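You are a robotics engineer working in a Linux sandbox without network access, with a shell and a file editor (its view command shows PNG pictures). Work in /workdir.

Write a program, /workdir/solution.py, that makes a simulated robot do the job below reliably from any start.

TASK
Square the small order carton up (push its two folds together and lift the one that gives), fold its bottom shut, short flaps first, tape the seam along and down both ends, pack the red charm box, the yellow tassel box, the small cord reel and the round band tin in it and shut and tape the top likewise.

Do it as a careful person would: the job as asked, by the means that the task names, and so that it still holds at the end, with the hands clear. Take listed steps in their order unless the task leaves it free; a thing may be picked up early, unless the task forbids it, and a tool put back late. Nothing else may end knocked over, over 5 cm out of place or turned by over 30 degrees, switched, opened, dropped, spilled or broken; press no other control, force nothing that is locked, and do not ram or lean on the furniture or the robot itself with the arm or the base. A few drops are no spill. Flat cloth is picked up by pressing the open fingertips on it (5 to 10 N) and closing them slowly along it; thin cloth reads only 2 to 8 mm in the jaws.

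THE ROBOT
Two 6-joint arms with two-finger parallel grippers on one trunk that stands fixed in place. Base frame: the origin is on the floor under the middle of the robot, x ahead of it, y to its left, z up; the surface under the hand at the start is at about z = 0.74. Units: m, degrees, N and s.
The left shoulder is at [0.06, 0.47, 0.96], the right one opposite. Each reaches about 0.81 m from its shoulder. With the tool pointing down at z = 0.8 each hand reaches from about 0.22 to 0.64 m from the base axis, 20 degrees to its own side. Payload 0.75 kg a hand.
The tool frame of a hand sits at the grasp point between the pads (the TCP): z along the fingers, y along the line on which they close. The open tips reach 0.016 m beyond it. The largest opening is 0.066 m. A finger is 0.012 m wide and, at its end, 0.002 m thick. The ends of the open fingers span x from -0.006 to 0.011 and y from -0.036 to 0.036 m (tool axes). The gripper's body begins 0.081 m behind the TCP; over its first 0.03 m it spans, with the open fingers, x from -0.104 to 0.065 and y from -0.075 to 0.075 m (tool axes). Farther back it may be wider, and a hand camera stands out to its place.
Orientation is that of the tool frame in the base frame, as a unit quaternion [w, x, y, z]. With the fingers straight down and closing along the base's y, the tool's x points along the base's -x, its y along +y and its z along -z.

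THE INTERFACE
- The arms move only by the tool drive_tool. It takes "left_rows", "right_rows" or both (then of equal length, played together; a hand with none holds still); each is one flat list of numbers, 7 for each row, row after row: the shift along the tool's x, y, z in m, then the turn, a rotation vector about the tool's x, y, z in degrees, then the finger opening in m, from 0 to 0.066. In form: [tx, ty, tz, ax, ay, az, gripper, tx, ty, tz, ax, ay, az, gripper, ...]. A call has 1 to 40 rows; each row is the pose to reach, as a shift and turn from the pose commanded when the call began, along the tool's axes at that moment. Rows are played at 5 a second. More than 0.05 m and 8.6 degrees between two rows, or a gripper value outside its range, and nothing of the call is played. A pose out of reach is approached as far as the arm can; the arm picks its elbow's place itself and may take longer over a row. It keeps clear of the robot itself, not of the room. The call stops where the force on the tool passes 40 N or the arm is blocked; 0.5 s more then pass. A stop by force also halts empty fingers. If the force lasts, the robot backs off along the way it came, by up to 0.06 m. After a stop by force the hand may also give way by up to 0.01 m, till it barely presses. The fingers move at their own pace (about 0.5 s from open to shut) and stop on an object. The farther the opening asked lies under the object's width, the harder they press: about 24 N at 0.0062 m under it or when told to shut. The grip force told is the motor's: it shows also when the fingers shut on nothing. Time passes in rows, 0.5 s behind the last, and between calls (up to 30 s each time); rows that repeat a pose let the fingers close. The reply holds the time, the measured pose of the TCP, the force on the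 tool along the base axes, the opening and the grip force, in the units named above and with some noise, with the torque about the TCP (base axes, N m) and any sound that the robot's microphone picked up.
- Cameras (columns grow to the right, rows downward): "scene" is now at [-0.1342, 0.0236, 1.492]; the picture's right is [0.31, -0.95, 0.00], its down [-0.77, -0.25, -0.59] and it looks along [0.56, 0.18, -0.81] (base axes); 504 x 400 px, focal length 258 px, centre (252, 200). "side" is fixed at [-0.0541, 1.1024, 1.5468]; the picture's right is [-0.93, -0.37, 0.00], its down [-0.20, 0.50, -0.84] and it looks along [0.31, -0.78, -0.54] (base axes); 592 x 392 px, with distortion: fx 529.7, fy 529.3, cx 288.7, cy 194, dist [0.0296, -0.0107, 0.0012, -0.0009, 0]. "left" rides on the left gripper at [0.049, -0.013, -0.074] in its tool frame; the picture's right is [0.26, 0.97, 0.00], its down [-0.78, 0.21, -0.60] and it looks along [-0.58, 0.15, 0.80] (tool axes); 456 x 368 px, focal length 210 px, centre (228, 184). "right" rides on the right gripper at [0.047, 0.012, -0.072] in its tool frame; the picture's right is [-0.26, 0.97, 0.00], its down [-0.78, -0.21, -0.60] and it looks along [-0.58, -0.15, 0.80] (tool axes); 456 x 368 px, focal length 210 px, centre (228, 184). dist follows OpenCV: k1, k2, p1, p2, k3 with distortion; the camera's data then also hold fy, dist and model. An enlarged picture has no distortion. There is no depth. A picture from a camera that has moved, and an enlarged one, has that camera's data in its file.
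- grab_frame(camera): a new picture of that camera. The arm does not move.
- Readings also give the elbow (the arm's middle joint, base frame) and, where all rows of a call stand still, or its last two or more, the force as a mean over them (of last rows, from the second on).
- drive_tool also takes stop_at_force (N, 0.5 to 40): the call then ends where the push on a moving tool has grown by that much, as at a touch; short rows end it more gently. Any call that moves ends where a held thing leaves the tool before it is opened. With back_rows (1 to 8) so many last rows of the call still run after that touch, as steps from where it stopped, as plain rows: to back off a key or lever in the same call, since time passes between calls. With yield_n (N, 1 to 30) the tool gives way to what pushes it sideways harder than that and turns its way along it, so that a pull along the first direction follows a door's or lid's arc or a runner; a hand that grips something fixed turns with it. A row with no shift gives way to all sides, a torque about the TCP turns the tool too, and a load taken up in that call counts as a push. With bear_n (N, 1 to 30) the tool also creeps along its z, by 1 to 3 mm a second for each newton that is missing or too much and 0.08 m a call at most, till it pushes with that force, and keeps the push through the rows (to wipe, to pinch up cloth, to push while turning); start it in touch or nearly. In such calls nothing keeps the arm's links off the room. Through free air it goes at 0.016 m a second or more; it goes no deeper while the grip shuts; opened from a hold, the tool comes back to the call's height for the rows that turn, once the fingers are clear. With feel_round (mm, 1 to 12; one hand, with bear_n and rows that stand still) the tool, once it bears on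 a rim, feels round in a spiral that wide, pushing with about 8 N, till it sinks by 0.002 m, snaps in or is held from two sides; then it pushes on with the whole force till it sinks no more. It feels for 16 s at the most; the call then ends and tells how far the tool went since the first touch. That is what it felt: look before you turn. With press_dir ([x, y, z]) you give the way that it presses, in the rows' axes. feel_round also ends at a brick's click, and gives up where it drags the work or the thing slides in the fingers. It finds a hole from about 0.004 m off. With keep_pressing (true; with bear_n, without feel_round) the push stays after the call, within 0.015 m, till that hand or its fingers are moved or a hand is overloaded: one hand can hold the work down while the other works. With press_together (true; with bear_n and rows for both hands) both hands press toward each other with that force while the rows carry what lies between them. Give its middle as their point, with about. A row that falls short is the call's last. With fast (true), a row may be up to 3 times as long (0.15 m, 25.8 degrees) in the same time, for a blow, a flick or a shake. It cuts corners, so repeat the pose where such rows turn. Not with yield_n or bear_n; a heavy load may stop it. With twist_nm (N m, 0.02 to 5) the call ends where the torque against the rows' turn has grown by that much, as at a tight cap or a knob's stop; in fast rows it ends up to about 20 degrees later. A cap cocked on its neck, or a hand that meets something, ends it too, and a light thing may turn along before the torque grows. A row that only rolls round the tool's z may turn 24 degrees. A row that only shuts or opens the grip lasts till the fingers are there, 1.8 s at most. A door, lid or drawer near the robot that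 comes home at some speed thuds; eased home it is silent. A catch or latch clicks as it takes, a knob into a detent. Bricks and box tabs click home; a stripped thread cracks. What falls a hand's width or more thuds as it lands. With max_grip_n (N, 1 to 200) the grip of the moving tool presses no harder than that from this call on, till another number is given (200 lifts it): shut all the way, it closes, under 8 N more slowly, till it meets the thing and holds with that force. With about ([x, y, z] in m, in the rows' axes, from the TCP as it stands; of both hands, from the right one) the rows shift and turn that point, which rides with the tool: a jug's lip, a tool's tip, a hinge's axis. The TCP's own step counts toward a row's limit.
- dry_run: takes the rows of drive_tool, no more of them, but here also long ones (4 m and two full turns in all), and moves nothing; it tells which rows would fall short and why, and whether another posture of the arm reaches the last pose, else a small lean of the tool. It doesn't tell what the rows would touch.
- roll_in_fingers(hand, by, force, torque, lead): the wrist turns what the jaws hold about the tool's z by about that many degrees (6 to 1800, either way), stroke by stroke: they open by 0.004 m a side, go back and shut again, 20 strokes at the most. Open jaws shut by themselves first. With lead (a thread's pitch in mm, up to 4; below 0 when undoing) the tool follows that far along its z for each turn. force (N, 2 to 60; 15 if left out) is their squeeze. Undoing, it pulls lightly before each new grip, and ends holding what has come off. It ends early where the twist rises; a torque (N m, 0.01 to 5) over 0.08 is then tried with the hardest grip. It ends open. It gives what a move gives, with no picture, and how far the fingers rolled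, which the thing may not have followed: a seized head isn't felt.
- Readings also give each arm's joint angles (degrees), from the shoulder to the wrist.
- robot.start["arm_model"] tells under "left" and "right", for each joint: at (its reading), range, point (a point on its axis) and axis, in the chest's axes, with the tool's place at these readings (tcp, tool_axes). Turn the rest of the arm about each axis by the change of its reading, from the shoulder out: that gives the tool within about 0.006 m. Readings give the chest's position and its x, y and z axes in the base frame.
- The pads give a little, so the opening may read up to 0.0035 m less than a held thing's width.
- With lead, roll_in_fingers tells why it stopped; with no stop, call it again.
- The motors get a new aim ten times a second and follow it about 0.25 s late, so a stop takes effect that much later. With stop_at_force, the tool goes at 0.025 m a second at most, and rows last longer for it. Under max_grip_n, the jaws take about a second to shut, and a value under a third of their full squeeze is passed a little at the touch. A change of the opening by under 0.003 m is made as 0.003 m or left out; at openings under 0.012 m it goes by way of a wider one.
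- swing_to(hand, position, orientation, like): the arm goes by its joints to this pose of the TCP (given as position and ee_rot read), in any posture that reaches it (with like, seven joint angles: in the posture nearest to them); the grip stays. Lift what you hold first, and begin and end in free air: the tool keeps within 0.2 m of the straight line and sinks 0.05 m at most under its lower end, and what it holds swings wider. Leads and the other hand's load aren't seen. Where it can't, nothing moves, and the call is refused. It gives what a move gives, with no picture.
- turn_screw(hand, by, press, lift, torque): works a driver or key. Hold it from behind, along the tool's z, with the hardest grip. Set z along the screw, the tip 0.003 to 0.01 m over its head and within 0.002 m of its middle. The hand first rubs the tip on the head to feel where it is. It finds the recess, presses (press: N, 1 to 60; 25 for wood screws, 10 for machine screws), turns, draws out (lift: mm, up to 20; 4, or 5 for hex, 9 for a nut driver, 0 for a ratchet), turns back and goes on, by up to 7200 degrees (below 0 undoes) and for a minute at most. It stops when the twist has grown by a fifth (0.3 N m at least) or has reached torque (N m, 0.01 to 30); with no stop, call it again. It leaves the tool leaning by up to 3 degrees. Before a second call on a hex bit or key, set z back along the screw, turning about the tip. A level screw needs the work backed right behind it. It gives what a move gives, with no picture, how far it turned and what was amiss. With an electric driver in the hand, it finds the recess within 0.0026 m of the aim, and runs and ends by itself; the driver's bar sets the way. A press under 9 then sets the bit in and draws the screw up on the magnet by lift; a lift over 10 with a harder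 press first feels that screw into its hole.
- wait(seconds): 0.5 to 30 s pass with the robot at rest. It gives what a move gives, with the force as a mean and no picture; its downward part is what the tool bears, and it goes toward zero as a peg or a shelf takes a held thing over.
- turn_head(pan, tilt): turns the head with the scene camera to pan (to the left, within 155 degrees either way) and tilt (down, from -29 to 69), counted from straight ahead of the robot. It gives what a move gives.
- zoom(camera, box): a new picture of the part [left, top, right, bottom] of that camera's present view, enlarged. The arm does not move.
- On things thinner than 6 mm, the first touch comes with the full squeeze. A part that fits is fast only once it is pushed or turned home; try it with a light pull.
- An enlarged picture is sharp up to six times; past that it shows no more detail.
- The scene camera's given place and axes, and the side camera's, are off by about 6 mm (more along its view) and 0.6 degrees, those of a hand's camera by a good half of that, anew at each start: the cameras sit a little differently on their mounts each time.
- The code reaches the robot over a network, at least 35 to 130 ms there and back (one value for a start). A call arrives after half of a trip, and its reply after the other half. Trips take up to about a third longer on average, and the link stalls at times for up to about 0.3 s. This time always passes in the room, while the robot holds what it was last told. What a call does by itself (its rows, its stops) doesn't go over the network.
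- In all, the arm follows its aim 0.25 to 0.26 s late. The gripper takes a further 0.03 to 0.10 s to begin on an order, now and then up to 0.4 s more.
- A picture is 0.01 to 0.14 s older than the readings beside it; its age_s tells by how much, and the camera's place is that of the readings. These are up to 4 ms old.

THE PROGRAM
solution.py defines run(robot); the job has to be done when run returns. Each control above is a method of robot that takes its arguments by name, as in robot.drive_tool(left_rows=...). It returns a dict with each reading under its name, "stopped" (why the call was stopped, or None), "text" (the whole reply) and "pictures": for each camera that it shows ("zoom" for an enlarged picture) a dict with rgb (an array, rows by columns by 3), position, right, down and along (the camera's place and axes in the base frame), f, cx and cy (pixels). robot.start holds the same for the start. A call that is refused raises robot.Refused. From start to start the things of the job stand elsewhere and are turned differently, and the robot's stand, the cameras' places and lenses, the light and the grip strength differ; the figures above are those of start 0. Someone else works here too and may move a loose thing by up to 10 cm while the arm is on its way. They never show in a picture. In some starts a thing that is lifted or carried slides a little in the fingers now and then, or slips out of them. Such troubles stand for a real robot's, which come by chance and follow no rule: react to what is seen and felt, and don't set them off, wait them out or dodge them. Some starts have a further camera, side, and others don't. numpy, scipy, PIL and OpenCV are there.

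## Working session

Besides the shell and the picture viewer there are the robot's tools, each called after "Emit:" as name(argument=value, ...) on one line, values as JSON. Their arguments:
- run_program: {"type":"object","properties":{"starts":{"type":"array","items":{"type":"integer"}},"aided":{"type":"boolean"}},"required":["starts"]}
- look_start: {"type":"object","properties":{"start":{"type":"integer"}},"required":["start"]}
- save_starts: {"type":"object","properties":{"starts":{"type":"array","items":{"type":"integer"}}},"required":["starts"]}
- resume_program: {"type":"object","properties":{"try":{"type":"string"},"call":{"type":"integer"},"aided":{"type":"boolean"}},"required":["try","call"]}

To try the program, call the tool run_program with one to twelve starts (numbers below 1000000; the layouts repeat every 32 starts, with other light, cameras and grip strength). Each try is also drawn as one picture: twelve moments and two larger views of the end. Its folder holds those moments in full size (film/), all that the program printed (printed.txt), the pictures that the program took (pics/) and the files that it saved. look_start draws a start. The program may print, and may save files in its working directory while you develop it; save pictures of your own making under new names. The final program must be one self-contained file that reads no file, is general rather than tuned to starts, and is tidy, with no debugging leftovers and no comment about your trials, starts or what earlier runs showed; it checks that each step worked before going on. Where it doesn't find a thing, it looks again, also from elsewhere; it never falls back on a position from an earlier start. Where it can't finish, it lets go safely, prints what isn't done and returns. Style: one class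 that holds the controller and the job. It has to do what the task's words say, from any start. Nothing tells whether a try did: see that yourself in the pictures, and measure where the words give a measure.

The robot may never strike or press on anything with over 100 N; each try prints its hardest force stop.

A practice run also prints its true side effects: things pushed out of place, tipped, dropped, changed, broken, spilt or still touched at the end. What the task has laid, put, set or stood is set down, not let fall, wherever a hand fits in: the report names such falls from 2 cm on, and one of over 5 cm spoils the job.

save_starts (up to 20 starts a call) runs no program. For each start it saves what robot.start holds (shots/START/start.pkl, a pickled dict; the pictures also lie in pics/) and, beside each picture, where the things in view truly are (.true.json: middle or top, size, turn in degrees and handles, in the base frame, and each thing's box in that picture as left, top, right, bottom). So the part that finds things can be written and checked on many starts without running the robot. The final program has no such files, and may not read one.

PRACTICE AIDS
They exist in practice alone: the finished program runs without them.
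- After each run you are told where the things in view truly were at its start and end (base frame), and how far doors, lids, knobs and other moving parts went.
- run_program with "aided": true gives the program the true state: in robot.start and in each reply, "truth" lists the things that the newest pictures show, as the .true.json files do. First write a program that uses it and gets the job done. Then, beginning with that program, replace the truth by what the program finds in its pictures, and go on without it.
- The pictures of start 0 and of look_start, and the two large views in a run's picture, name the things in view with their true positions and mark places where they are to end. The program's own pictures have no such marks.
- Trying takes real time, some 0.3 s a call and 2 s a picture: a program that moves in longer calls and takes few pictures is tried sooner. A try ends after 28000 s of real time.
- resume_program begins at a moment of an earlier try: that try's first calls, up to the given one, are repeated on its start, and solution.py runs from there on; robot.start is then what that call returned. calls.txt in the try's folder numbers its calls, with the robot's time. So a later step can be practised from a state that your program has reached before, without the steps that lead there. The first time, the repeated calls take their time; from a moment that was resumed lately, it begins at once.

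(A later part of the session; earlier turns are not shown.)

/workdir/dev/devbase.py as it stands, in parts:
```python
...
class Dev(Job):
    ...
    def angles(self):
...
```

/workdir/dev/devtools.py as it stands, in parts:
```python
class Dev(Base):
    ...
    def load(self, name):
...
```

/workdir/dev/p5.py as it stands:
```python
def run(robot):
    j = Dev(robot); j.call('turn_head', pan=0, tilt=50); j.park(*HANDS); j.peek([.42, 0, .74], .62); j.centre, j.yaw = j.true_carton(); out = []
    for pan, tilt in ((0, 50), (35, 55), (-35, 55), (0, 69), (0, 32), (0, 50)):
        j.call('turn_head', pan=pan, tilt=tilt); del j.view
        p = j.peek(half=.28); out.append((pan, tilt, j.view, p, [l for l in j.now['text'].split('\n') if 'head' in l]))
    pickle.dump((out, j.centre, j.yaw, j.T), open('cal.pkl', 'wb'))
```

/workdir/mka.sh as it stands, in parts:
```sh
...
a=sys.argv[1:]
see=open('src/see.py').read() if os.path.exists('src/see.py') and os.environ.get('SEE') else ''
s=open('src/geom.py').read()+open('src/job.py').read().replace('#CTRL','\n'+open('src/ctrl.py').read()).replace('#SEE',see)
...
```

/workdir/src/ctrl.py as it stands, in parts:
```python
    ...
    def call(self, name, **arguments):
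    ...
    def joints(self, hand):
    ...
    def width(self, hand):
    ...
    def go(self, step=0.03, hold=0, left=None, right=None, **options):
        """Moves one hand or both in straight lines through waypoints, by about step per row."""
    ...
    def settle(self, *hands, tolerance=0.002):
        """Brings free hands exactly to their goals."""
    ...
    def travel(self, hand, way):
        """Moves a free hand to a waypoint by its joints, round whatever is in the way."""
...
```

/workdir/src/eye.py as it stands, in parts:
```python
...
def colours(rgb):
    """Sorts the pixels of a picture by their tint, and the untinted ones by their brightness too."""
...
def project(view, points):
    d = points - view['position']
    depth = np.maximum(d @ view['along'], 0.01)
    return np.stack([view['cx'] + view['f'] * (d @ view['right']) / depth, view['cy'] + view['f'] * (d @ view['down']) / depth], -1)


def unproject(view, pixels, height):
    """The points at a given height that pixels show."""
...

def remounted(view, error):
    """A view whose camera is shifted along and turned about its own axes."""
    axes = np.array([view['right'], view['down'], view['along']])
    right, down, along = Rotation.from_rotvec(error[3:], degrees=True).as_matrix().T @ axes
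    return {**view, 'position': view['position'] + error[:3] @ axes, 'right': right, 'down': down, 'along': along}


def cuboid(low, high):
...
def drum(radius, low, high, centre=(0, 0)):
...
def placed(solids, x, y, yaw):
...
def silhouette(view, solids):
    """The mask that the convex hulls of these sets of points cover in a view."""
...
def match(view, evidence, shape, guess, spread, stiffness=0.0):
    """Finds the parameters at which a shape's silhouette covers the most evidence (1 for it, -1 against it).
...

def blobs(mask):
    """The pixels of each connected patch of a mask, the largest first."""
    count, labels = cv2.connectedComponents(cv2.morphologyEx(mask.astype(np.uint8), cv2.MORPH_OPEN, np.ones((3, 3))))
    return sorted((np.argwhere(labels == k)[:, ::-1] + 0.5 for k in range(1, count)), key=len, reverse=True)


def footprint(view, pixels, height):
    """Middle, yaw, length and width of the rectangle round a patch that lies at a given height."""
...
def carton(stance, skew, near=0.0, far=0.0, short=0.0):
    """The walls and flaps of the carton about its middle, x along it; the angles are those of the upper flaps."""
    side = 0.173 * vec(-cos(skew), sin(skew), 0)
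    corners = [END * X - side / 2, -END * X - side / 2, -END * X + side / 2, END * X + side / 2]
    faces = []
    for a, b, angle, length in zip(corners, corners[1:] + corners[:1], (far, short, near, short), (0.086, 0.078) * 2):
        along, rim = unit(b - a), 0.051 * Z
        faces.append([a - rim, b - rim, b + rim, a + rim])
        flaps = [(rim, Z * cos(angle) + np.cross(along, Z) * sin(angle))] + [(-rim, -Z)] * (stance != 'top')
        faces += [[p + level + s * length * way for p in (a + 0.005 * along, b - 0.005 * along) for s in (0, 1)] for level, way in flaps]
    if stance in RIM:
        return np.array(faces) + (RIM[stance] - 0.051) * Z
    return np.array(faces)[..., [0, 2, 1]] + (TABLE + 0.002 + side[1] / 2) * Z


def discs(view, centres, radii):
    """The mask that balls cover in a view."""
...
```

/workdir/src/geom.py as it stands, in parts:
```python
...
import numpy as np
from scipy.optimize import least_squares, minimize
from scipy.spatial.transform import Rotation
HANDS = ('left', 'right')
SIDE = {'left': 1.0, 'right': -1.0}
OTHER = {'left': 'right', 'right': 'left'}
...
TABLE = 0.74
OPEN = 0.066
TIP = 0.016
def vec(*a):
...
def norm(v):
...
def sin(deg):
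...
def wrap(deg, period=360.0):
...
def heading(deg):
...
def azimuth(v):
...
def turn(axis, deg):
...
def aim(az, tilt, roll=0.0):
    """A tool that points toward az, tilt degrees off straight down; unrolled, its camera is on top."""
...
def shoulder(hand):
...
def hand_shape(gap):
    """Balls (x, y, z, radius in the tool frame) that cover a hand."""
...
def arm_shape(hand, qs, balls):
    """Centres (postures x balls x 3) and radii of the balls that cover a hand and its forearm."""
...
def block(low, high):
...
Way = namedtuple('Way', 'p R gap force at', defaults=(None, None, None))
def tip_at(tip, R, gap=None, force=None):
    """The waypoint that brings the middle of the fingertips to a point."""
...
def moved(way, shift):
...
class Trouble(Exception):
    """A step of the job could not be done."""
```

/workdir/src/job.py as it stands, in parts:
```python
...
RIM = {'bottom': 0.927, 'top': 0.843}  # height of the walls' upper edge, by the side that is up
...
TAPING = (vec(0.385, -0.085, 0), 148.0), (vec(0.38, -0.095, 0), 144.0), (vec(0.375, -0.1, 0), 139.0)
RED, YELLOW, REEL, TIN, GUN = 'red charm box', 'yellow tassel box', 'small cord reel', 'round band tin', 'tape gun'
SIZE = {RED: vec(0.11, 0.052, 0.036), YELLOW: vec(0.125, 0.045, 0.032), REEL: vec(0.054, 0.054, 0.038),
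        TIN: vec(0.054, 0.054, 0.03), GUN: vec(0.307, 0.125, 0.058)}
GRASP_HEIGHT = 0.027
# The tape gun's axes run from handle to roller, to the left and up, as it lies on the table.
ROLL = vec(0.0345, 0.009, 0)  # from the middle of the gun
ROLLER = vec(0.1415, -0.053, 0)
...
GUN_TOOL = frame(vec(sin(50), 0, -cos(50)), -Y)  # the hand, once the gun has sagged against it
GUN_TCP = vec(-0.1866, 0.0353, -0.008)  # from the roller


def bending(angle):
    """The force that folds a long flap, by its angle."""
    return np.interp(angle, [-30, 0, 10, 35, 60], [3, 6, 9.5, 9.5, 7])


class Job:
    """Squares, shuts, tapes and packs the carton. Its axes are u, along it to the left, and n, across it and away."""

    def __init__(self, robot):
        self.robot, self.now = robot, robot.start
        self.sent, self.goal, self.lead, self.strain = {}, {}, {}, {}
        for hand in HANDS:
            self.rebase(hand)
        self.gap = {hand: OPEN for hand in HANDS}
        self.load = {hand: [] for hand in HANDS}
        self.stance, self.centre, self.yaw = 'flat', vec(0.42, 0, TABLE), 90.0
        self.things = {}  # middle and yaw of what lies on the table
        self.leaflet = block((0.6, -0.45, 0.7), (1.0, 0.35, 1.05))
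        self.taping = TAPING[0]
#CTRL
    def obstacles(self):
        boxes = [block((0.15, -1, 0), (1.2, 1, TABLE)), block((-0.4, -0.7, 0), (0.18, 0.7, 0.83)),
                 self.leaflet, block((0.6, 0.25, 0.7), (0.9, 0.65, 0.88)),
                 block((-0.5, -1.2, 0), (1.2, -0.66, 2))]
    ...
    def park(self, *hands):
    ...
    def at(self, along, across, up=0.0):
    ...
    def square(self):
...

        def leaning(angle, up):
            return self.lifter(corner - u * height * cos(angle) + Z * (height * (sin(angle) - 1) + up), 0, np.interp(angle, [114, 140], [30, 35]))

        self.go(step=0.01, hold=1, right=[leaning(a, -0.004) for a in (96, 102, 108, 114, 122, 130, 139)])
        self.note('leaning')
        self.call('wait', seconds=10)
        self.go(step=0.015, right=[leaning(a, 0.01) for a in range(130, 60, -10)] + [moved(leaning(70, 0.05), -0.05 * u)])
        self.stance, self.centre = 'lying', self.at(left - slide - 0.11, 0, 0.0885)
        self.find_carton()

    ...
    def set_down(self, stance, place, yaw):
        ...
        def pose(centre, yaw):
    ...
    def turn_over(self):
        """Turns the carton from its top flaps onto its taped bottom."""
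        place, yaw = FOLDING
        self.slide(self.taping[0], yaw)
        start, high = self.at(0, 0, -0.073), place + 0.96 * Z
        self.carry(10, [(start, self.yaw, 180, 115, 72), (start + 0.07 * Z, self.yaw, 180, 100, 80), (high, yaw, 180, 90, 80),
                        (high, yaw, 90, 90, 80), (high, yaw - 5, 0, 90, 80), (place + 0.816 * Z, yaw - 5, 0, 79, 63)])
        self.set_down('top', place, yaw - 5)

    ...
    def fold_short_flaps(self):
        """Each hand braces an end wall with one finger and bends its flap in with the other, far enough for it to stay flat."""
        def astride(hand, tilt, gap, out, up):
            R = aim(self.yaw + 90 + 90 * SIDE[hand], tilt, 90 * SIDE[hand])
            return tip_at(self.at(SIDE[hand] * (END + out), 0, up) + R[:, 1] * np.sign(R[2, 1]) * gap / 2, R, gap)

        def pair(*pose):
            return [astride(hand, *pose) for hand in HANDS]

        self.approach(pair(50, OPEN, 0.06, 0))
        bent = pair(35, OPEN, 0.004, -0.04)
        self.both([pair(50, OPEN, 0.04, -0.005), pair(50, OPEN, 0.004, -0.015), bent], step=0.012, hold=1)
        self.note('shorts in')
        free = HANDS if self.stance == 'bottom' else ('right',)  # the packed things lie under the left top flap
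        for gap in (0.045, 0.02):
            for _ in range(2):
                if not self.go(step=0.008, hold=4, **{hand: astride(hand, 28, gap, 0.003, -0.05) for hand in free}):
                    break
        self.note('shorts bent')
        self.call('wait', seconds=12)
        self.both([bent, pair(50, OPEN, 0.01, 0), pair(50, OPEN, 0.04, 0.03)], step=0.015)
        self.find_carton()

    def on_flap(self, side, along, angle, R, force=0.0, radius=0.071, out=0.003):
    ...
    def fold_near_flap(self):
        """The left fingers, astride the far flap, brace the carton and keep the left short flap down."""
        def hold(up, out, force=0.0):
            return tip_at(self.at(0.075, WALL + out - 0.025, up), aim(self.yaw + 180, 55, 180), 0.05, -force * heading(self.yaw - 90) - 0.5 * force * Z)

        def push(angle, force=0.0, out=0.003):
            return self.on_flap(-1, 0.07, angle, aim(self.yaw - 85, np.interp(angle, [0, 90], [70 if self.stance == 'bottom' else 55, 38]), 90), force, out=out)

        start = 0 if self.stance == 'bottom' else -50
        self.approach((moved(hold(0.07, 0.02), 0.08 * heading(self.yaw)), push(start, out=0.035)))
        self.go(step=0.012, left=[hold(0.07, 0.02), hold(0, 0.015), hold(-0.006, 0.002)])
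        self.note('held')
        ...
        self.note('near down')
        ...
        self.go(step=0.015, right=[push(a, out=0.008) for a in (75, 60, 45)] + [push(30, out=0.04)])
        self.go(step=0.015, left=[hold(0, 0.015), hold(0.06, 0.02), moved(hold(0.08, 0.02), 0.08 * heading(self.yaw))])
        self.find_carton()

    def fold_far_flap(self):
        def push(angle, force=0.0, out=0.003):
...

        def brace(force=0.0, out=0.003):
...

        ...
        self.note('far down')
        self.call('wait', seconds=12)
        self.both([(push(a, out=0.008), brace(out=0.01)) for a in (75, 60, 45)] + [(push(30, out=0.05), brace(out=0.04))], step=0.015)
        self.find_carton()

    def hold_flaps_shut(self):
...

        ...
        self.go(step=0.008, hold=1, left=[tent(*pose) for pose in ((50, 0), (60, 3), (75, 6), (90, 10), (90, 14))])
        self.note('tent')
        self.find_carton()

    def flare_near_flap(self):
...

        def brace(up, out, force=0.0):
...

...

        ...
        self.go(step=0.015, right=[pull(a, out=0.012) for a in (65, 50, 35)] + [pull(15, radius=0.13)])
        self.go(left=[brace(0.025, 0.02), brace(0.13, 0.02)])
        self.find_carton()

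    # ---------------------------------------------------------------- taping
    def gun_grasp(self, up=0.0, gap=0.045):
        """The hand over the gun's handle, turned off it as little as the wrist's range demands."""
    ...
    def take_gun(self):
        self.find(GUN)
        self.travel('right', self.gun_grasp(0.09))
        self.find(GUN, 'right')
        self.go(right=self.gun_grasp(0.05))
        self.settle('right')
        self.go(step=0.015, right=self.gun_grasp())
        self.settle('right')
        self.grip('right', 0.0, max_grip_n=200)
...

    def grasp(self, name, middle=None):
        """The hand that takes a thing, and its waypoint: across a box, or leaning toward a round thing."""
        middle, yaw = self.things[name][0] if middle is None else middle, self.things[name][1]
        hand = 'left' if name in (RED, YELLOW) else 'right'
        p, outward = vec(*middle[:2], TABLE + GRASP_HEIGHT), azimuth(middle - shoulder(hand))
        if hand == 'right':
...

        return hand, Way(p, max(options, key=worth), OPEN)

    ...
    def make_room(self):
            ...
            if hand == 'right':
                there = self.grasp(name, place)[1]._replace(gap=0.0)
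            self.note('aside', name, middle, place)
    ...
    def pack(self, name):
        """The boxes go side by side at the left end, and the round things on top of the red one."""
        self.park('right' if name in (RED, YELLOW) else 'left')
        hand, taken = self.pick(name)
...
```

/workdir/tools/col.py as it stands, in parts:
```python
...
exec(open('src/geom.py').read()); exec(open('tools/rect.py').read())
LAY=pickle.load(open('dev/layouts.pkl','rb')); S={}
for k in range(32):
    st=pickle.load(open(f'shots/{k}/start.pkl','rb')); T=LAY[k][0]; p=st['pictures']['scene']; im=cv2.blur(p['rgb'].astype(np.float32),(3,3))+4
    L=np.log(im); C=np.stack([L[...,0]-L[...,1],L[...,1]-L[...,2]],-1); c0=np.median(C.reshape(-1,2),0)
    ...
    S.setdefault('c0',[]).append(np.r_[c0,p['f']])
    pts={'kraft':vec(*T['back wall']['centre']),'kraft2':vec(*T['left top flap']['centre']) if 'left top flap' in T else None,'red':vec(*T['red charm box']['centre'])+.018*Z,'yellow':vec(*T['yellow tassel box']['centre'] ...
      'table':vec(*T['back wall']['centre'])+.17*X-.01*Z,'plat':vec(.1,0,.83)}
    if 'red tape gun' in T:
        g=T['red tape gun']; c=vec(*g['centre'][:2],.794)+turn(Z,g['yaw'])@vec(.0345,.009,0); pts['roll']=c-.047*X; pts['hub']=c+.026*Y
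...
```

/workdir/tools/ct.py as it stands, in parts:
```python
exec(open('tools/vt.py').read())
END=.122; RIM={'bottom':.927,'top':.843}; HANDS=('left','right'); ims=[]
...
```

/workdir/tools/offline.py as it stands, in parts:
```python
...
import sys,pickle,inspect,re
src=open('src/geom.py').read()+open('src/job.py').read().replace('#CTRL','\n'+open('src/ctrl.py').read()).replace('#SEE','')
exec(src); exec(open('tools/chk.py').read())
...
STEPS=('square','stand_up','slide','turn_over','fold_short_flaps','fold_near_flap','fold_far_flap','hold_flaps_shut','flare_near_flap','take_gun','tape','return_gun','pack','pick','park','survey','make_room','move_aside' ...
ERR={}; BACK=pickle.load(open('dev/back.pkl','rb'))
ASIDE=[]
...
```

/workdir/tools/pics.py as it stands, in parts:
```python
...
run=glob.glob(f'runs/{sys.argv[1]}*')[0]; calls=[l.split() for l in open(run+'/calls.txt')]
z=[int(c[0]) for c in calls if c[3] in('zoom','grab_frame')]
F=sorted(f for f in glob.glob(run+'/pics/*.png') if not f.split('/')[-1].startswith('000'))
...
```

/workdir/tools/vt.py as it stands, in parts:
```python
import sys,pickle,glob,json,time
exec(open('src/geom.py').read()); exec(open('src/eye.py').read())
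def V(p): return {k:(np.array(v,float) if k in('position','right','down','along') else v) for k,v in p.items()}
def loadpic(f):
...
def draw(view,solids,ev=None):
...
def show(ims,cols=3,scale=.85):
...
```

View /workdir/view/a.png

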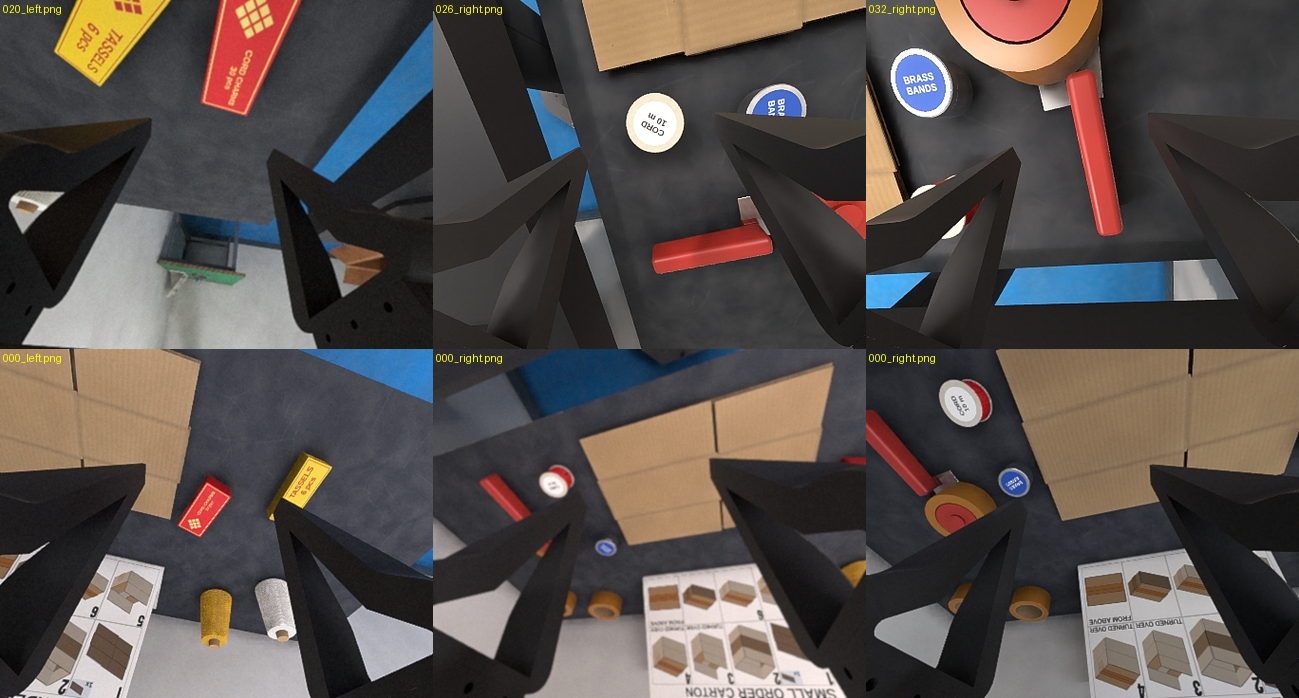

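```bash
cd /workdir && cat > src/see.py <<'P'

    # ---------------------------------------------------------------- looking

    def picture(self, camera, box=None):
        """A new picture with its colours sorted, and with what the robot itself hides."""
        reply = self.call('zoom', camera=camera, box=box) if box else self.call('grab_frame', camera=camera)
        raw = reply['pictures']['zoom' if box else camera]
        view = {key: np.asarray(raw[key]) for key in ('rgb', 'position', 'right', 'down', 'along', 'f', 'cx', 'cy')}
        view = {**remounted(view, self.mount[camera]), **colours(view['rgb'])}
        hidden = silhouette(view, [PLATFORM] if camera == 'scene' else self.fingers(camera))
        for hand in set(HANDS) - {camera}:
            centres, radii = arm_shape(hand, self.joints(hand), hand_shape(self.gap[hand]))
            hidden |= discs(view, centres[0], radii + 0.012)
        return {**view, 'clear': hidden == 0}

    def fingers(self, hand):
        (p, R), half = self.pose(hand), self.width(hand) / 2
        wedge = np.vstack([cuboid((-0.007, half - 0.001, TIP), (0.007, half + 0.003, TIP)), cuboid((-0.028, half - 0.001, -0.05), (0.028, half + 0.035, -0.05))])
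        return [p + wedge * (1, side, 1) @ R.T for side in (-1, 1)]

    def face(self, pan=0, tilt=50):
        self.call('turn_head', pan=pan, tilt=tilt)
        self.scene = self.picture('scene')

    def look(self, point, reach):
        """An enlarged picture of the scene that reaches so far to both sides of a point."""
        size = vec(*self.scene['clear'].shape[::-1])
        half = size * min(0.5, reach * self.scene['f'] / ((point - self.scene['position']) @ self.scene['along']) / size[0])
        middle = np.clip(project(self.scene, point), half, size - half)
        return self.picture('scene', [round(float(c)) for c in (*(middle - half), *(middle + half))])

    def foreground(self, view):
        """The pixels of a view that don't lie before the brown and orange things in the background."""
        first, mask = self.backdrop
        scale = view['f'] / first['f']
        shift = vec((scale, 0, view['cx'] - scale * first['cx']), (0, scale, view['cy'] - scale * first['cy']))
        return cv2.warpAffine(mask, shift, view['clear'].shape[::-1]) == 0

    def survey(self):
        self.park(*HANDS)
        self.face()
        view = self.look(vec(0.46, -0.03, TABLE), 0.65)
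        patches = blobs(view['kraft'])
        if not patches:
            raise Trouble('the carton is not to be seen')
        self.centre, self.yaw = footprint(view, patches[0], TABLE)[:2]
        self.calibrate_head()
        view = self.look(vec(0.46, -0.03, TABLE), 0.65)
        own = cv2.dilate(silhouette(view, placed(carton('flat', FLAT), *self.centre[:2], self.yaw)), np.ones((5, 5)))
        self.backdrop = view, cv2.dilate(np.uint8((view['kraft'] | view['orange']) & (own == 0)), np.ones((3, 3)))
        white = unproject(view, np.vstack([patch for patch in blobs(view['white']) if len(patch) > 2500] or [(0, 0)]), TABLE)
        white = white[np.abs(white[:, 1] - self.centre[1]) < 0.3]
        if len(white):
            foot = white[white[:, 0] < white[:, 0].min() + 0.05]
            self.leaflet = block((foot[:, 0].min() + 0.015, foot[:, 1].min() - 0.02, 0.7), (1.0, foot[:, 1].max() + 0.02, 1.05))
        for name in SIZE:
            self.find(name)
        for hand in HANDS:
            self.calibrate_hand(hand)

    def calibrate_head(self):
        """Finds the flat carton, and the error of the scene camera's mount from how the carton seems to shift as the head turns."""
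        corners, sightings = cuboid((-0.2, -0.13, 0.75), (0.2, 0.13, 0.75))[::2], []
        for pan, tilt in ((35, 55), (-35, 55), (0, 69), (0, 32), (0, 50)):
            self.face(pan, tilt)
            view = self.look(self.centre, 0.3)
            slots = [np.mean([np.min(sample(view, 'light', self.at(along, across, 0.012) + np.outer(np.linspace(-0.02, 0.02, 40), heading(self.yaw))))
                              for across in (-0.11, -0.09, -0.07, 0.07, 0.09, 0.11)]) for along in (0.035, -0.035)]
            self.yaw = wrap(self.yaw - 90 + 180 * (slots[1] < slots[0] and not sightings)) + 90
            (*pose, scale), doubt = match(view, view['kraft'] - 1.0 * (view['clear'] & ~view['kraft']),
                                          lambda x, y, yaw, scale: placed(carton('flat', FLAT) * (scale, scale, 1), x, y, yaw),
                                          (*self.centre[:2], self.yaw, 1), (0.01, 0.01, 3, 0.02))
            if doubt < 0.1:
                self.centre, self.yaw = vec(*pose[:2], TABLE), pose[2]
                sightings.append((view, project(view, placed([corners * (scale, scale, 1)], *pose)[0])))
        if len(sightings) < 3:
            raise Trouble('the flat carton is not to be made out')
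        usual = vec(0.005, 0.005, 0.008, 0.6, 0.6, 0.6)

        def misfit(x):
            off = [unproject(remounted(view, x[3:] * usual), pixels, 0.75) - placed([corners], *x[:3])[0] for view, pixels in sightings]
            return np.append(np.ravel(off) / 0.001, x[3:])

        x = least_squares(misfit, [*self.centre[:2], self.yaw, *np.zeros(6)]).x
        self.centre, self.yaw, self.mount['scene'] = vec(*x[:2], TABLE), x[2], self.mount['scene'] + x[3:] * usual

    def calibrate_hand(self, hand):
        """Corrects the place of a hand's camera by where it sees the fingertips, with the carton behind them."""
        spot = self.at(0.08 * SIDE[hand] * np.sign(sin(self.yaw)), 0)
        outward = azimuth(spot - shoulder(hand))
        self.travel(hand, tip_at(spot + 0.08 * Z - 0.07 * heading(outward), aim(outward, 15, 180), OPEN))
        view, (p, R), offsets = self.picture(hand), self.pose(hand), []
        pixels = np.vstack(blobs(~view['kraft'] & (view['light'] < np.median(view['light'][view['kraft']]) - 0.5)) or [(0, 0)])
        for side in (-1, 1):
            corner = p + R @ (0.006, side * self.width(hand) / 2, TIP)
            expected, beyond = project(view, np.array([corner, corner + R @ (0.001, -0.001 * side, 0.001)]))
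            near = pixels[np.linalg.norm(pixels - expected, axis=1) < 35]
            if len(near):
                offsets.append((expected - near[np.argmax(near @ (beyond - expected))]) * ((corner - view['position']) @ view['along']) / view['f'])
        self.note('tips', np.array(offsets) * 1000)
        if len(offsets) == 2 and norm(offsets[0] - offsets[1]) < 0.008:
            self.mount[hand][:2] += np.mean(offsets, 0)
        self.park(hand)

    def sight_carton(self, *turns):
        """Fits the carton to a new picture; returns whether it stands as expected."""
        view = self.look(self.centre, 0.33)
        evidence = (view['kraft'] & self.foreground(view)) - 1.0 * ((view['grey'] | view['blue']) & view['clear'])
        skew, give = {'flat': (FLAT, 0.2), 'lying': (88, 6)}.get(self.stance, (90, 2))
        near, far, short = self.flaps
        flex = 3.0 if self.stance in RIM else 0.3
        (x, y, yaw, *angles), doubt = min((match(view, evidence, lambda x, y, yaw, *angles: placed(carton(self.stance, *angles, short), x, y, yaw),
                                                 (*self.centre[:2], self.yaw + turned, skew, near, far), (0.02, 0.02, 5, give, flex, flex), 40)
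                                           for turned in turns), key=lambda fit: fit[1])
        self.note('fit', doubt, angles)
        if doubt < 0.1:
            self.centre, self.yaw, self.skew = vec(x, y, self.centre[2]), yaw, angles[0]
        return doubt < 0.1

    def find_carton(self):
        if not self.sight_carton(0) and not self.sight_carton(0, -30, 30):
            raise Trouble('the carton does not stand as it should')

    def fit_thing(self, name, view, guesses):
        """Fits a thing to a view from each guess (x, y, yaw); takes the best fit if it is good."""
        own = binary_fill_holes(np.any([view[tint] for tint in TINT[name]], 0))
        evidence = own - 1.0 * (view['clear'] & ~own & ~view['kraft'])
        fits = [match(view, evidence, lambda x, y, yaw, up: placed([solid + up * Z for solid in SHAPE[name]], x, y, yaw),
                      (*guess, 0), (0.02, 0.02, 15, 0.002), 8) for guess in guesses]
        (x, y, yaw, _), doubt = min(fits, key=lambda fit: fit[1], default=(np.zeros(4), 1))
        self.note('fit', name, doubt)
        if doubt < 0.15:
            self.things[name] = vec(x, y, TABLE + SIZE[name][2] / 2), wrap(yaw)
        return doubt < 0.15

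    def sight(self, name, hand=None):
        """Looks at a thing where it was last seen, with a hand's camera or from close up with the head's."""
        middle, yaw = self.things[name]
        return self.fit_thing(name, self.picture(hand) if hand else self.look(middle, 0.08 + SIZE[name][0] / 2), [(*middle[:2], yaw)])

    def search(self, name):
        """Looks for a thing all over the table."""
        view, guesses = self.look(vec(0.46, -0.03, TABLE), 0.65), []
        for patch in blobs(binary_fill_holes(view[TINT[name][0]])):
            middle, yaw, length, _ = footprint(view, patch, TABLE + SIZE[name][2] * 0.8)
            if 0.03 < length < 0.2 and 0.15 < middle[0] < 0.8:
                guesses += [(*(middle - turn(Z, yaw) @ ROLL)[:2], yaw) for yaw in range(0, 360, 45)] if name == GUN else [(*middle[:2], yaw)]
        return self.fit_thing(name, view, guesses) and self.sight(name)

    def find(self, name):
        """Finds a thing on the table, if need be with the hands out of the way and the head turned elsewhere."""
        if name in self.things and self.sight(name) or self.search(name):
            return
        self.park(*[hand for hand in HANDS if not self.busy[hand]])
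        found = False
        for pan in (0, -30, 30):
            if not found:
                self.face(pan)
                found = self.search(name)
        self.face()
        if not found:
            raise Trouble(f'the {name} is not to be found')

    def find_roller(self):
        """Measures where the roller of the held gun truly is."""
        p, R = self.pose('right')
        G = R @ GUN_TOOL.T
        roller = p - G @ GUN_TCP
        view = self.look(roller + 0.07 * Z, 0.14)
        own = binary_fill_holes(view['orange'] | view['red'])
        evidence = (own & self.foreground(view)) - 1.0 * (view['clear'] & ~own)

        def shape(*x):
            turned = G @ Rotation.from_rotvec(x[3:], degrees=True).as_matrix()
            return [(solid - ROLLER - GUN_LEVEL * Z) @ turned.T + roller + G @ x[:3] for solid in SHAPE[GUN]]

        x, doubt = match(view, evidence, shape, np.zeros(6), (0.005, 0.009, 0.009, 2.5, 2.5, 2.5), 40)
        self.note('roller', x[:3] * 1000, x[3:], doubt)
        if doubt > 0.15 or norm(x[:3]) > 0.04:
            raise Trouble('the tape gun does not lie in the hand as it should')
        self.gun_tcp = GUN_TCP - x[:3]

P
python3 - <<'P'
s=open('src/eye.py').read()
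s=s.replace("from_rotvec(error[3:], degrees","from_rotvec(error[3:], degrees")
s=s.replace("def remounted(",'''def sample(view, channel, points):
    columns, rows = np.clip(project(view, points), 0, vec(*view[channel].shape[::-1]) - 1).astype(int).T
    return view[channel][rows, columns]


def remounted(''')
s=s.replace("    if stance in RIM:\n","    if stance == 'top':\n        faces.append([corner - rim for corner in corners])\n    if stance in RIM:\n")
open('src/eye.py','w').write(s)
s=open('src/geom.py').read()
s=s.replace("from scipy.optimize","from scipy.ndimage import binary_fill_holes\nfrom scipy.optimize")
open('src/geom.py','w').write(s)
s=open('src/job.py').read()
s=s.replace("GUN_TCP = vec(-0.1866, 0.0353, -0.008)  # from the roller\n","""GUN_TCP = vec(-0.1866, 0.0353, -0.008)  # from the roller
GUN_LEVEL = 0.77
SHAPE = {**{name: [cuboid((*-SIZE[name][:2] / 2, TABLE), (*SIZE[name][:2] / 2, TABLE + SIZE[name][2]))] for name in (RED, YELLOW)},
         REEL: [drum(0.027, 0.776, 0.778), drum(0.023, 0.742, 0.776), drum(0.027, 0.74, 0.742)], TIN: [drum(0.023, 0.77, 0.77)],
         GUN: [drum(0.0545, 0.746, 0.794, ROLL), drum(0.0125, 0.746, 0.794, ROLLER), cuboid((-0.1535, -0.0275, 0.751), (-0.0315, -0.0065, 0.787)),
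               np.array([(x, y, z) for x, y in ((0.083, 0.034), (0.131, -0.059)) for z in (0.746, 0.794)])]}
TINT = {RED: ['red'], YELLOW: ['yellow'], REEL: ['white', 'red'], TIN: ['blue'], GUN: ['orange', 'red']}
PLATFORM = cuboid((-0.1, -0.7, 0.83), (0.186, 0.7, 0.83))
FLAT = 4.0  # the angle between the walls of the flat carton
""")
s=s.replace("        self.taping = TAPING[0]\n","""        self.taping = TAPING[0]
        self.skew, self.flaps = FLAT, (0, 0, 0)  # the angles of the walls, and of the near, far and short flaps
        self.busy = {hand: False for hand in HANDS}
        self.mount = {camera: np.zeros(6) for camera in ('scene', *HANDS)}
""")
open('src/job.py','w').write(s)
P
cat > tools/st.py <<'P'
"""offline test of the thing finder on the run-043 pictures"""
exec(open('tools/vt.py').read())
exec(open('src/job.py').read().replace('#CTRL','\n'+open('src/ctrl.py').read()).replace('#SEE',open('src/see.py').read()))
LAY=pickle.load(open('dev/layouts.pkl','rb')); ims=[]
class O(Job):
    def __init__(s): s.things={}
    def look(s,*a): return s.v
    def note(s,t,n,d): s.d=d
    def sight(s,*a): return True
for run in sorted(glob.glob('runs/043_*')):
    k=int(run.split('start')[1])%32; T=LAY[k][0]; j=O(); v=loadpic(run+'/pics/006_zoom.png'); v.update(colours(v['rgb'])); v['clear']=silhouette(v,[PLATFORM])==0; j.v=v; o=[]; t=time.time(); S=[]
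    for n in SIZE:
        ok=j.search(n); tr=T.get(n if n!=GUN else 'red tape gun')
        if ok: S+=placed(SHAPE[n],*j.things[n][0][:2],j.things[n][1])
        o.append('%s %.2f'%(n.split()[-2][:3],j.d)+(' (%.0f,%.0f%s)'%(*((j.things[n][0]-tr['centre'])[:2]*1000),',%.0f'%wrap(j.things[n][1]-tr['yaw'],180) if n in(RED,YELLOW,GUN) else '') if ok and tr else '' if ok else ' FAIL'))
    W=unproject(v,np.vstack([p for p in blobs(v['white']) if len(p)>2500]),TABLE); c=T['back wall']['centre'][1]+.085; W=W[abs(W[:,1]-c)<.3]; F=W[W[:,0]<W[:,0].min()+.05]
    print(k,*o,'t%.1f'%(time.time()-t),'leaf %.3f/%.3f %.2f %.2f'%(F[:,0].min(),pickle.load(open('dev/back.pkl','rb'))[k],F[:,1].min()-c,F[:,1].max()-c)); ims.append(draw(v,S))
show(ims[:2],2,1.3)
P
python3 tools/st.py
```

```text
1 cha 0.01 (-6,2,-1) tas 0.05 (-8,-1,2) cor 0.08 (-8,2) ban 0.13 (-9,3) tap 0.05 (-10,3,-1) t1.8 leaf 0.663/0.675 -0.22 0.22
2 cha 0.00 (4,12,-1) tas 0.07 (6,12,3) cor 0.08 (3,8) ban 0.08 (-331,691) tap 0.05 t2.2 leaf 0.694/0.690 -0.28 0.15
3 cha 0.02 (-14,7,0) tas 0.07 (-21,8,-1) cor 0.09 (-6,12) ban 0.11 (-8,11) tap 0.29 FAIL t0.7 leaf 0.762/0.800 -0.20 0.23
4 cha 0.00 (5,4,1) tas 0.05 (7,6,-0) cor 0.06 (9,-1) ban 0.09 (12,-2) tap 0.03 t2.1 leaf 0.668/0.670 -0.16 0.28
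5 cha 0.01 (-11,-7,1) tas 0.08 (-11,-11,-1) cor 0.10 (-6,-1) ban 0.12 (-10,-0) tap 0.06 t2.6 leaf 0.710/0.720 -0.22 0.21
6 cha 0.01 (13,-3,1) tas 0.04 (17,-4,-1) cor 0.05 (10,-9) ban 0.07 (15,-11) tap 0.33 FAIL t1.8 leaf 0.690/0.685 -0.15 0.29
10 cha 0.01 (7,-16,0) tas 0.06 (6,-18,-1) cor 0.06 (10,-17) ban 0.10 (10,-17) tap 0.60 FAIL t1.4 leaf 0.667/0.665 -0.09 0.19
11 cha 0.01 (4,3,-1) tas 0.06 (1,0,-1) cor 0.06 (-2,5) ban 0.15 (-3,4) tap 0.28 FAIL t1.4 leaf 0.718/0.715 -0.24 0.20
17 cha 0.02 (4,4,1) tas 0.05 (4,2,-1) cor 0.08 (3,4) ban 0.12 (0,5) tap 0.27 FAIL t2.1 leaf 0.605/0.635 -0.14 0.28
21 cha 0.01 (10,5,1) tas 0.06 (9,6,1) cor 0.05 (20,4) ban 0.11 (17,4) tap 0.04 (20,3,1) t1.8 leaf 0.692/0.685 -0.21 0.23
27 cha 0.01 (-1,-5,-0) tas 0.07 (0,-3,-0) cor 0.09 (2,-1) ban 0.12 (-0,-0) tap 0.06 t2.6 leaf 0.674/0.685 -0.30 0.08
30 cha 0.01 (-6,-6,-0) tas 0.07 (-10,-7,2) cor 0.08 (-1,-2) ban 0.13 (-445,591) tap 0.28 FAIL t2.5 leaf 0.683/0.705 -0.15 0.24
```

```bash
cd /workdir && cat > tools/cv.py <<'P'
exec(open('tools/vt.py').read())
PAL={'grey':(60,60,60),'white':(255,255,255),'kraft':(170,140,90),'orange':(255,120,0),'yellow':(255,255,0),'red':(255,0,0),'blue':(0,80,255)}
def classes(v):
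    m=colours(v['rgb']); im=v['rgb']*0
    for k,c in PAL.items(): im[m[k]]=c
    return im
if __name__=='__main__':
    ims=[]
    for f in sys.argv[1:]:
        v=loadpic(f); ims+=[v['rgb'],classes(v)]
    show(ims[::2]+ims[1::2],len(ims)//2,min(1.3,2.7/(len(ims)//2)))
P
python3 tools/cv.py runs/043_start{35,42,62}/pics/006_zoom.png
```

```text
(no output)
```

View /workdir/view/a.png

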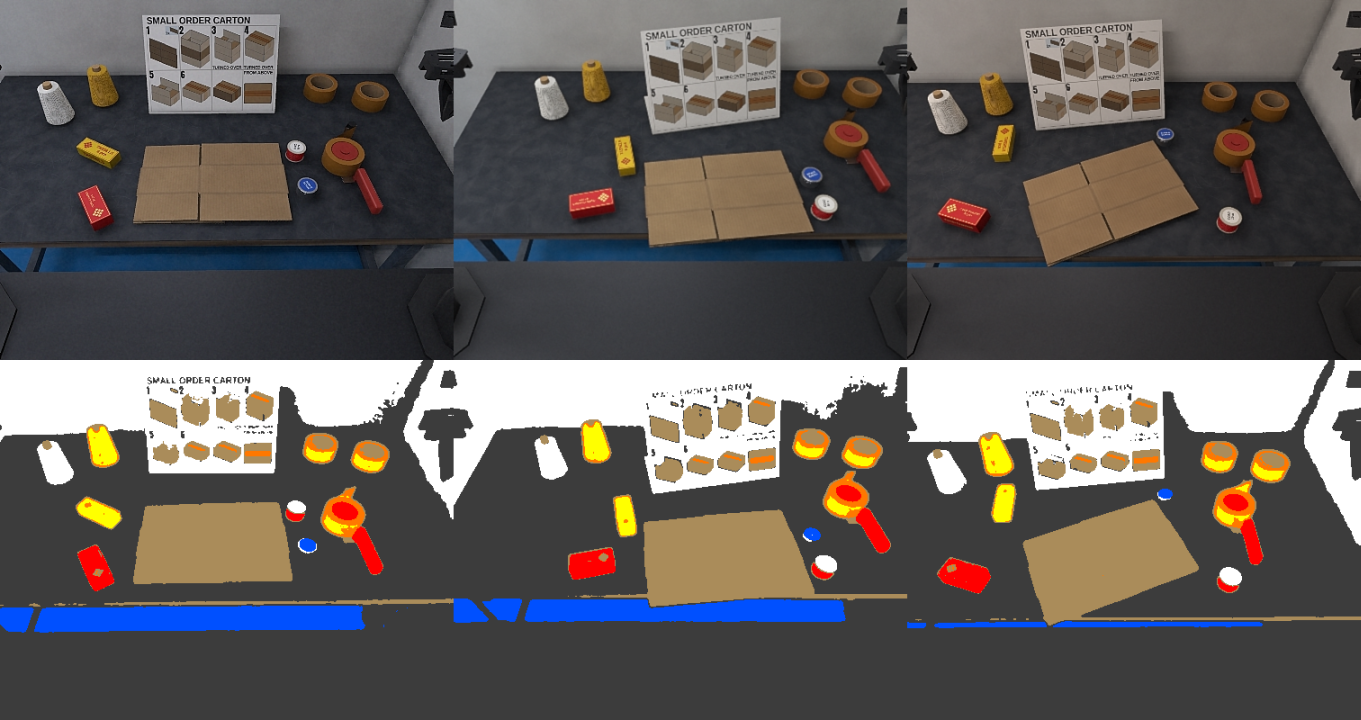

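```bash
cd /workdir && python3 - <<'P'
s=open('src/job.py').read()
s=s.replace("GUN: ['orange', 'red']}","GUN: ['red', 'orange', 'yellow']}")
open('src/job.py','w').write(s)
s=open('src/see.py').read()
s=s.replace("0.15 < middle[0] < 0.8:","(0.255 if name == TIN else 0.2) < middle[0] < 0.8:")
s=s.replace("patches = blobs(view['kraft'])","patches = blobs(view['kraft'], 11)")
s=s.replace("(view['kraft'] | view['orange']) & (own == 0)","~view['grey'] & (own == 0)")
s=s.replace("own = binary_fill_holes(view['orange'] | view['red'])","own = binary_fill_holes(view['orange'] | view['red'] | view['yellow'])")
s=s.replace("        if doubt < 0.15:\n            self.things[name]","        if doubt < 0.2:\n            self.things[name]").replace("        return doubt < 0.15","        return doubt < 0.2")
s=s.replace("white[:, 0].min() + 0.05]","white[:, 0].min() + 0.12]")
open('src/see.py','w').write(s)
s=open('src/eye.py').read()
s=s.replace("def blobs(mask):","def blobs(mask, thinnest=3):").replace("cv2.MORPH_OPEN, np.ones((3, 3))","cv2.MORPH_OPEN, np.ones((thinnest, thinnest))")
open('src/eye.py','w').write(s)

# the job: hand-camera looks before a grasp, flap bookkeeping
s=open('src/job.py').read()
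s=s.replace("""        self.stance, self.centre = 'lying',""","""        self.stance, self.centre = 'lying',""")
s=s.replace("""        self.set_down('top', place, yaw - 5)""","""        self.flaps = 0, 0, 0
        self.set_down('top', place, yaw - 5)""")
s=s.replace("""pair(50, OPEN, 0.04, 0.03)], step=0.015)
""","""pair(50, OPEN, 0.04, 0.03)], step=0.015)
        self.flaps = *self.flaps[:2], 92
""")
s=s.replace("""moved(hold(0.08, 0.02), 0.08 * heading(self.yaw))])
""","""moved(hold(0.08, 0.02), 0.08 * heading(self.yaw))])
        self.flaps = SPRUNG, 0, 92
""")
s=s.replace("""[(push(30, out=0.05), brace(out=0.04))], step=0.015)
""","""[(push(30, out=0.05), brace(out=0.04))], step=0.015)
        self.flaps = SPRUNG, SPRUNG, 92
""")
s=s.replace("""        self.note('tent')
""","""        self.note('tent')
        self.flaps = 90, 90, 92
""")
s=s.replace("""brace(0.13, 0.02)])
""","""brace(0.13, 0.02)])
        self.flaps = -44, 0, 0
""")
s=s.replace("FLAT = 4.0 ","SPRUNG = 53.0  # the angle to which a folded long flap springs back\nFLAT = 4.0 ")
s=s.replace("""        self.find(GUN)
        self.travel('right', self.gun_grasp(0.09))
        self.find(GUN, 'right')
        self.go(right=self.gun_grasp(0.05))
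        self.settle('right')
        self.go(step=0.015, right=self.gun_grasp())
""","""        self.hover(GUN, 'right', self.gun_grasp, 0.06)
        self.go(step=0.015, right=self.gun_grasp())
""")
s=s.replace("""        self.find(name)
        hand, way = self.grasp(name)
        self.travel(hand, moved(way, 0.08 * Z))
        self.find(name, hand)
        hand, way = self.grasp(name)
        self.go(**{hand: moved(way, 0.045 * Z)})
        self.settle(hand)
        self.go(step=0.012, **{hand: way})
""","""        hand = HAND[name]
        self.hover(name, hand, lambda: self.grasp(name), 0.045)
        way = self.grasp(name, like=self.goal[hand].R)
        self.go(step=0.012, **{hand: way})
""")
s=s.replace("""    def grasp(self, name, middle=None):
        \"\"\"The hand that takes a thing, and its waypoint: across a box, or leaning toward a round thing.\"\"\"""","""    def grasp(self, name, middle=None, like=None):
        \"\"\"The waypoint at which a hand takes a thing: across a box, or leaning toward a round thing.\"\"\"""")
s=s.replace("        hand = 'left' if name in (RED, YELLOW) else 'right'\n","        hand = HAND[name]\n")
s=s.replace("        return hand, Way(p, max(options, key=worth), OPEN)","        return Way(p, max(options, key=worth if like is None else lambda R: np.trace(R.T @ like)), OPEN)")
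s=s.replace("self.grasp(name, place)[1]._replace","self.grasp(name, place)._replace")
s=s.replace("GRASP_HEIGHT = 0.027\n","HAND = {RED: 'left', YELLOW: 'left', REEL: 'right', TIN: 'right', GUN: 'right'}\nGRASP_HEIGHT = 0.027\n")
s=s.replace("self.park('right' if name in (RED, YELLOW) else 'left')","self.park(OTHER[HAND[name]])")
open('src/job.py','w').write(s)
P
python3 tools/st.py | cut -c1-150
```

```text
1 cha 0.01 (-6,2,-1) tas 0.05 (-8,-1,2) cor 0.08 (-8,2) ban 0.13 (-9,3) tap 0.04 (-6,1,-0) t2.2 leaf 0.663/0.675 -0.22 0.22
2 cha 0.00 (4,12,-1) tas 0.07 (6,12,3) cor 0.08 (3,8) ban 0.10 (4,9) tap 0.05 t2.1 leaf 0.694/0.690 -0.28 0.15
3 cha 0.02 (-14,7,0) tas 0.07 (-21,8,-1) cor 0.09 (-6,12) ban 0.11 (-8,11) tap 0.05 (-4,11,0) t2.2 leaf 0.762/0.800 -0.20 0.23
4 cha 0.00 (5,4,1) tas 0.05 (7,6,-0) cor 0.06 (9,-1) ban 0.09 (12,-2) tap 0.03 t2.3 leaf 0.668/0.670 -0.16 0.28
5 cha 0.01 (-11,-7,1) tas 0.08 (-11,-11,-1) cor 0.10 (-6,-1) ban 0.12 (-10,-0) tap 0.05 t1.9 leaf 0.710/0.720 -0.22 0.21
6 cha 0.01 (13,-3,1) tas 0.04 (17,-4,-1) cor 0.05 (10,-9) ban 0.07 (15,-11) tap 0.05 t2.0 leaf 0.690/0.685 -0.15 0.29
10 cha 0.01 (7,-16,0) tas 0.06 (6,-18,-1) cor 0.06 (10,-17) ban 0.10 (10,-17) tap 0.08 (14,-21,0) t1.8 leaf 0.667/0.665 -0.09 0.19
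11 cha 0.01 (4,3,-1) tas 0.06 (1,0,-1) cor 0.06 (-2,5) ban 0.15 (-3,4) tap 0.04 (-2,2,-0) t2.1 leaf 0.718/0.715 -0.24 0.20
17 cha 0.02 (4,4,1) tas 0.05 (4,2,-1) cor 0.08 (3,4) ban 0.12 (0,5) tap 0.08 t2.3 leaf 0.605/0.635 -0.14 0.28
21 cha 0.01 (10,5,1) tas 0.06 (9,6,1) cor 0.05 (20,4) ban 0.11 (17,4) tap 0.04 (20,3,1) t1.9 leaf 0.692/0.685 -0.21 0.23
27 cha 0.01 (-1,-5,-0) tas 0.07 (0,-3,-0) cor 0.09 (2,-1) ban 0.12 (-0,-0) tap 0.06 t2.1 leaf 0.674/0.685 -0.30 0.08
30 cha 0.01 (-6,-6,-0) tas 0.07 (-10,-7,2) cor 0.08 (-1,-2) ban 0.16 (-4,-1) tap 0.07 t2.2 leaf 0.683/0.705 -0.15 0.24
```

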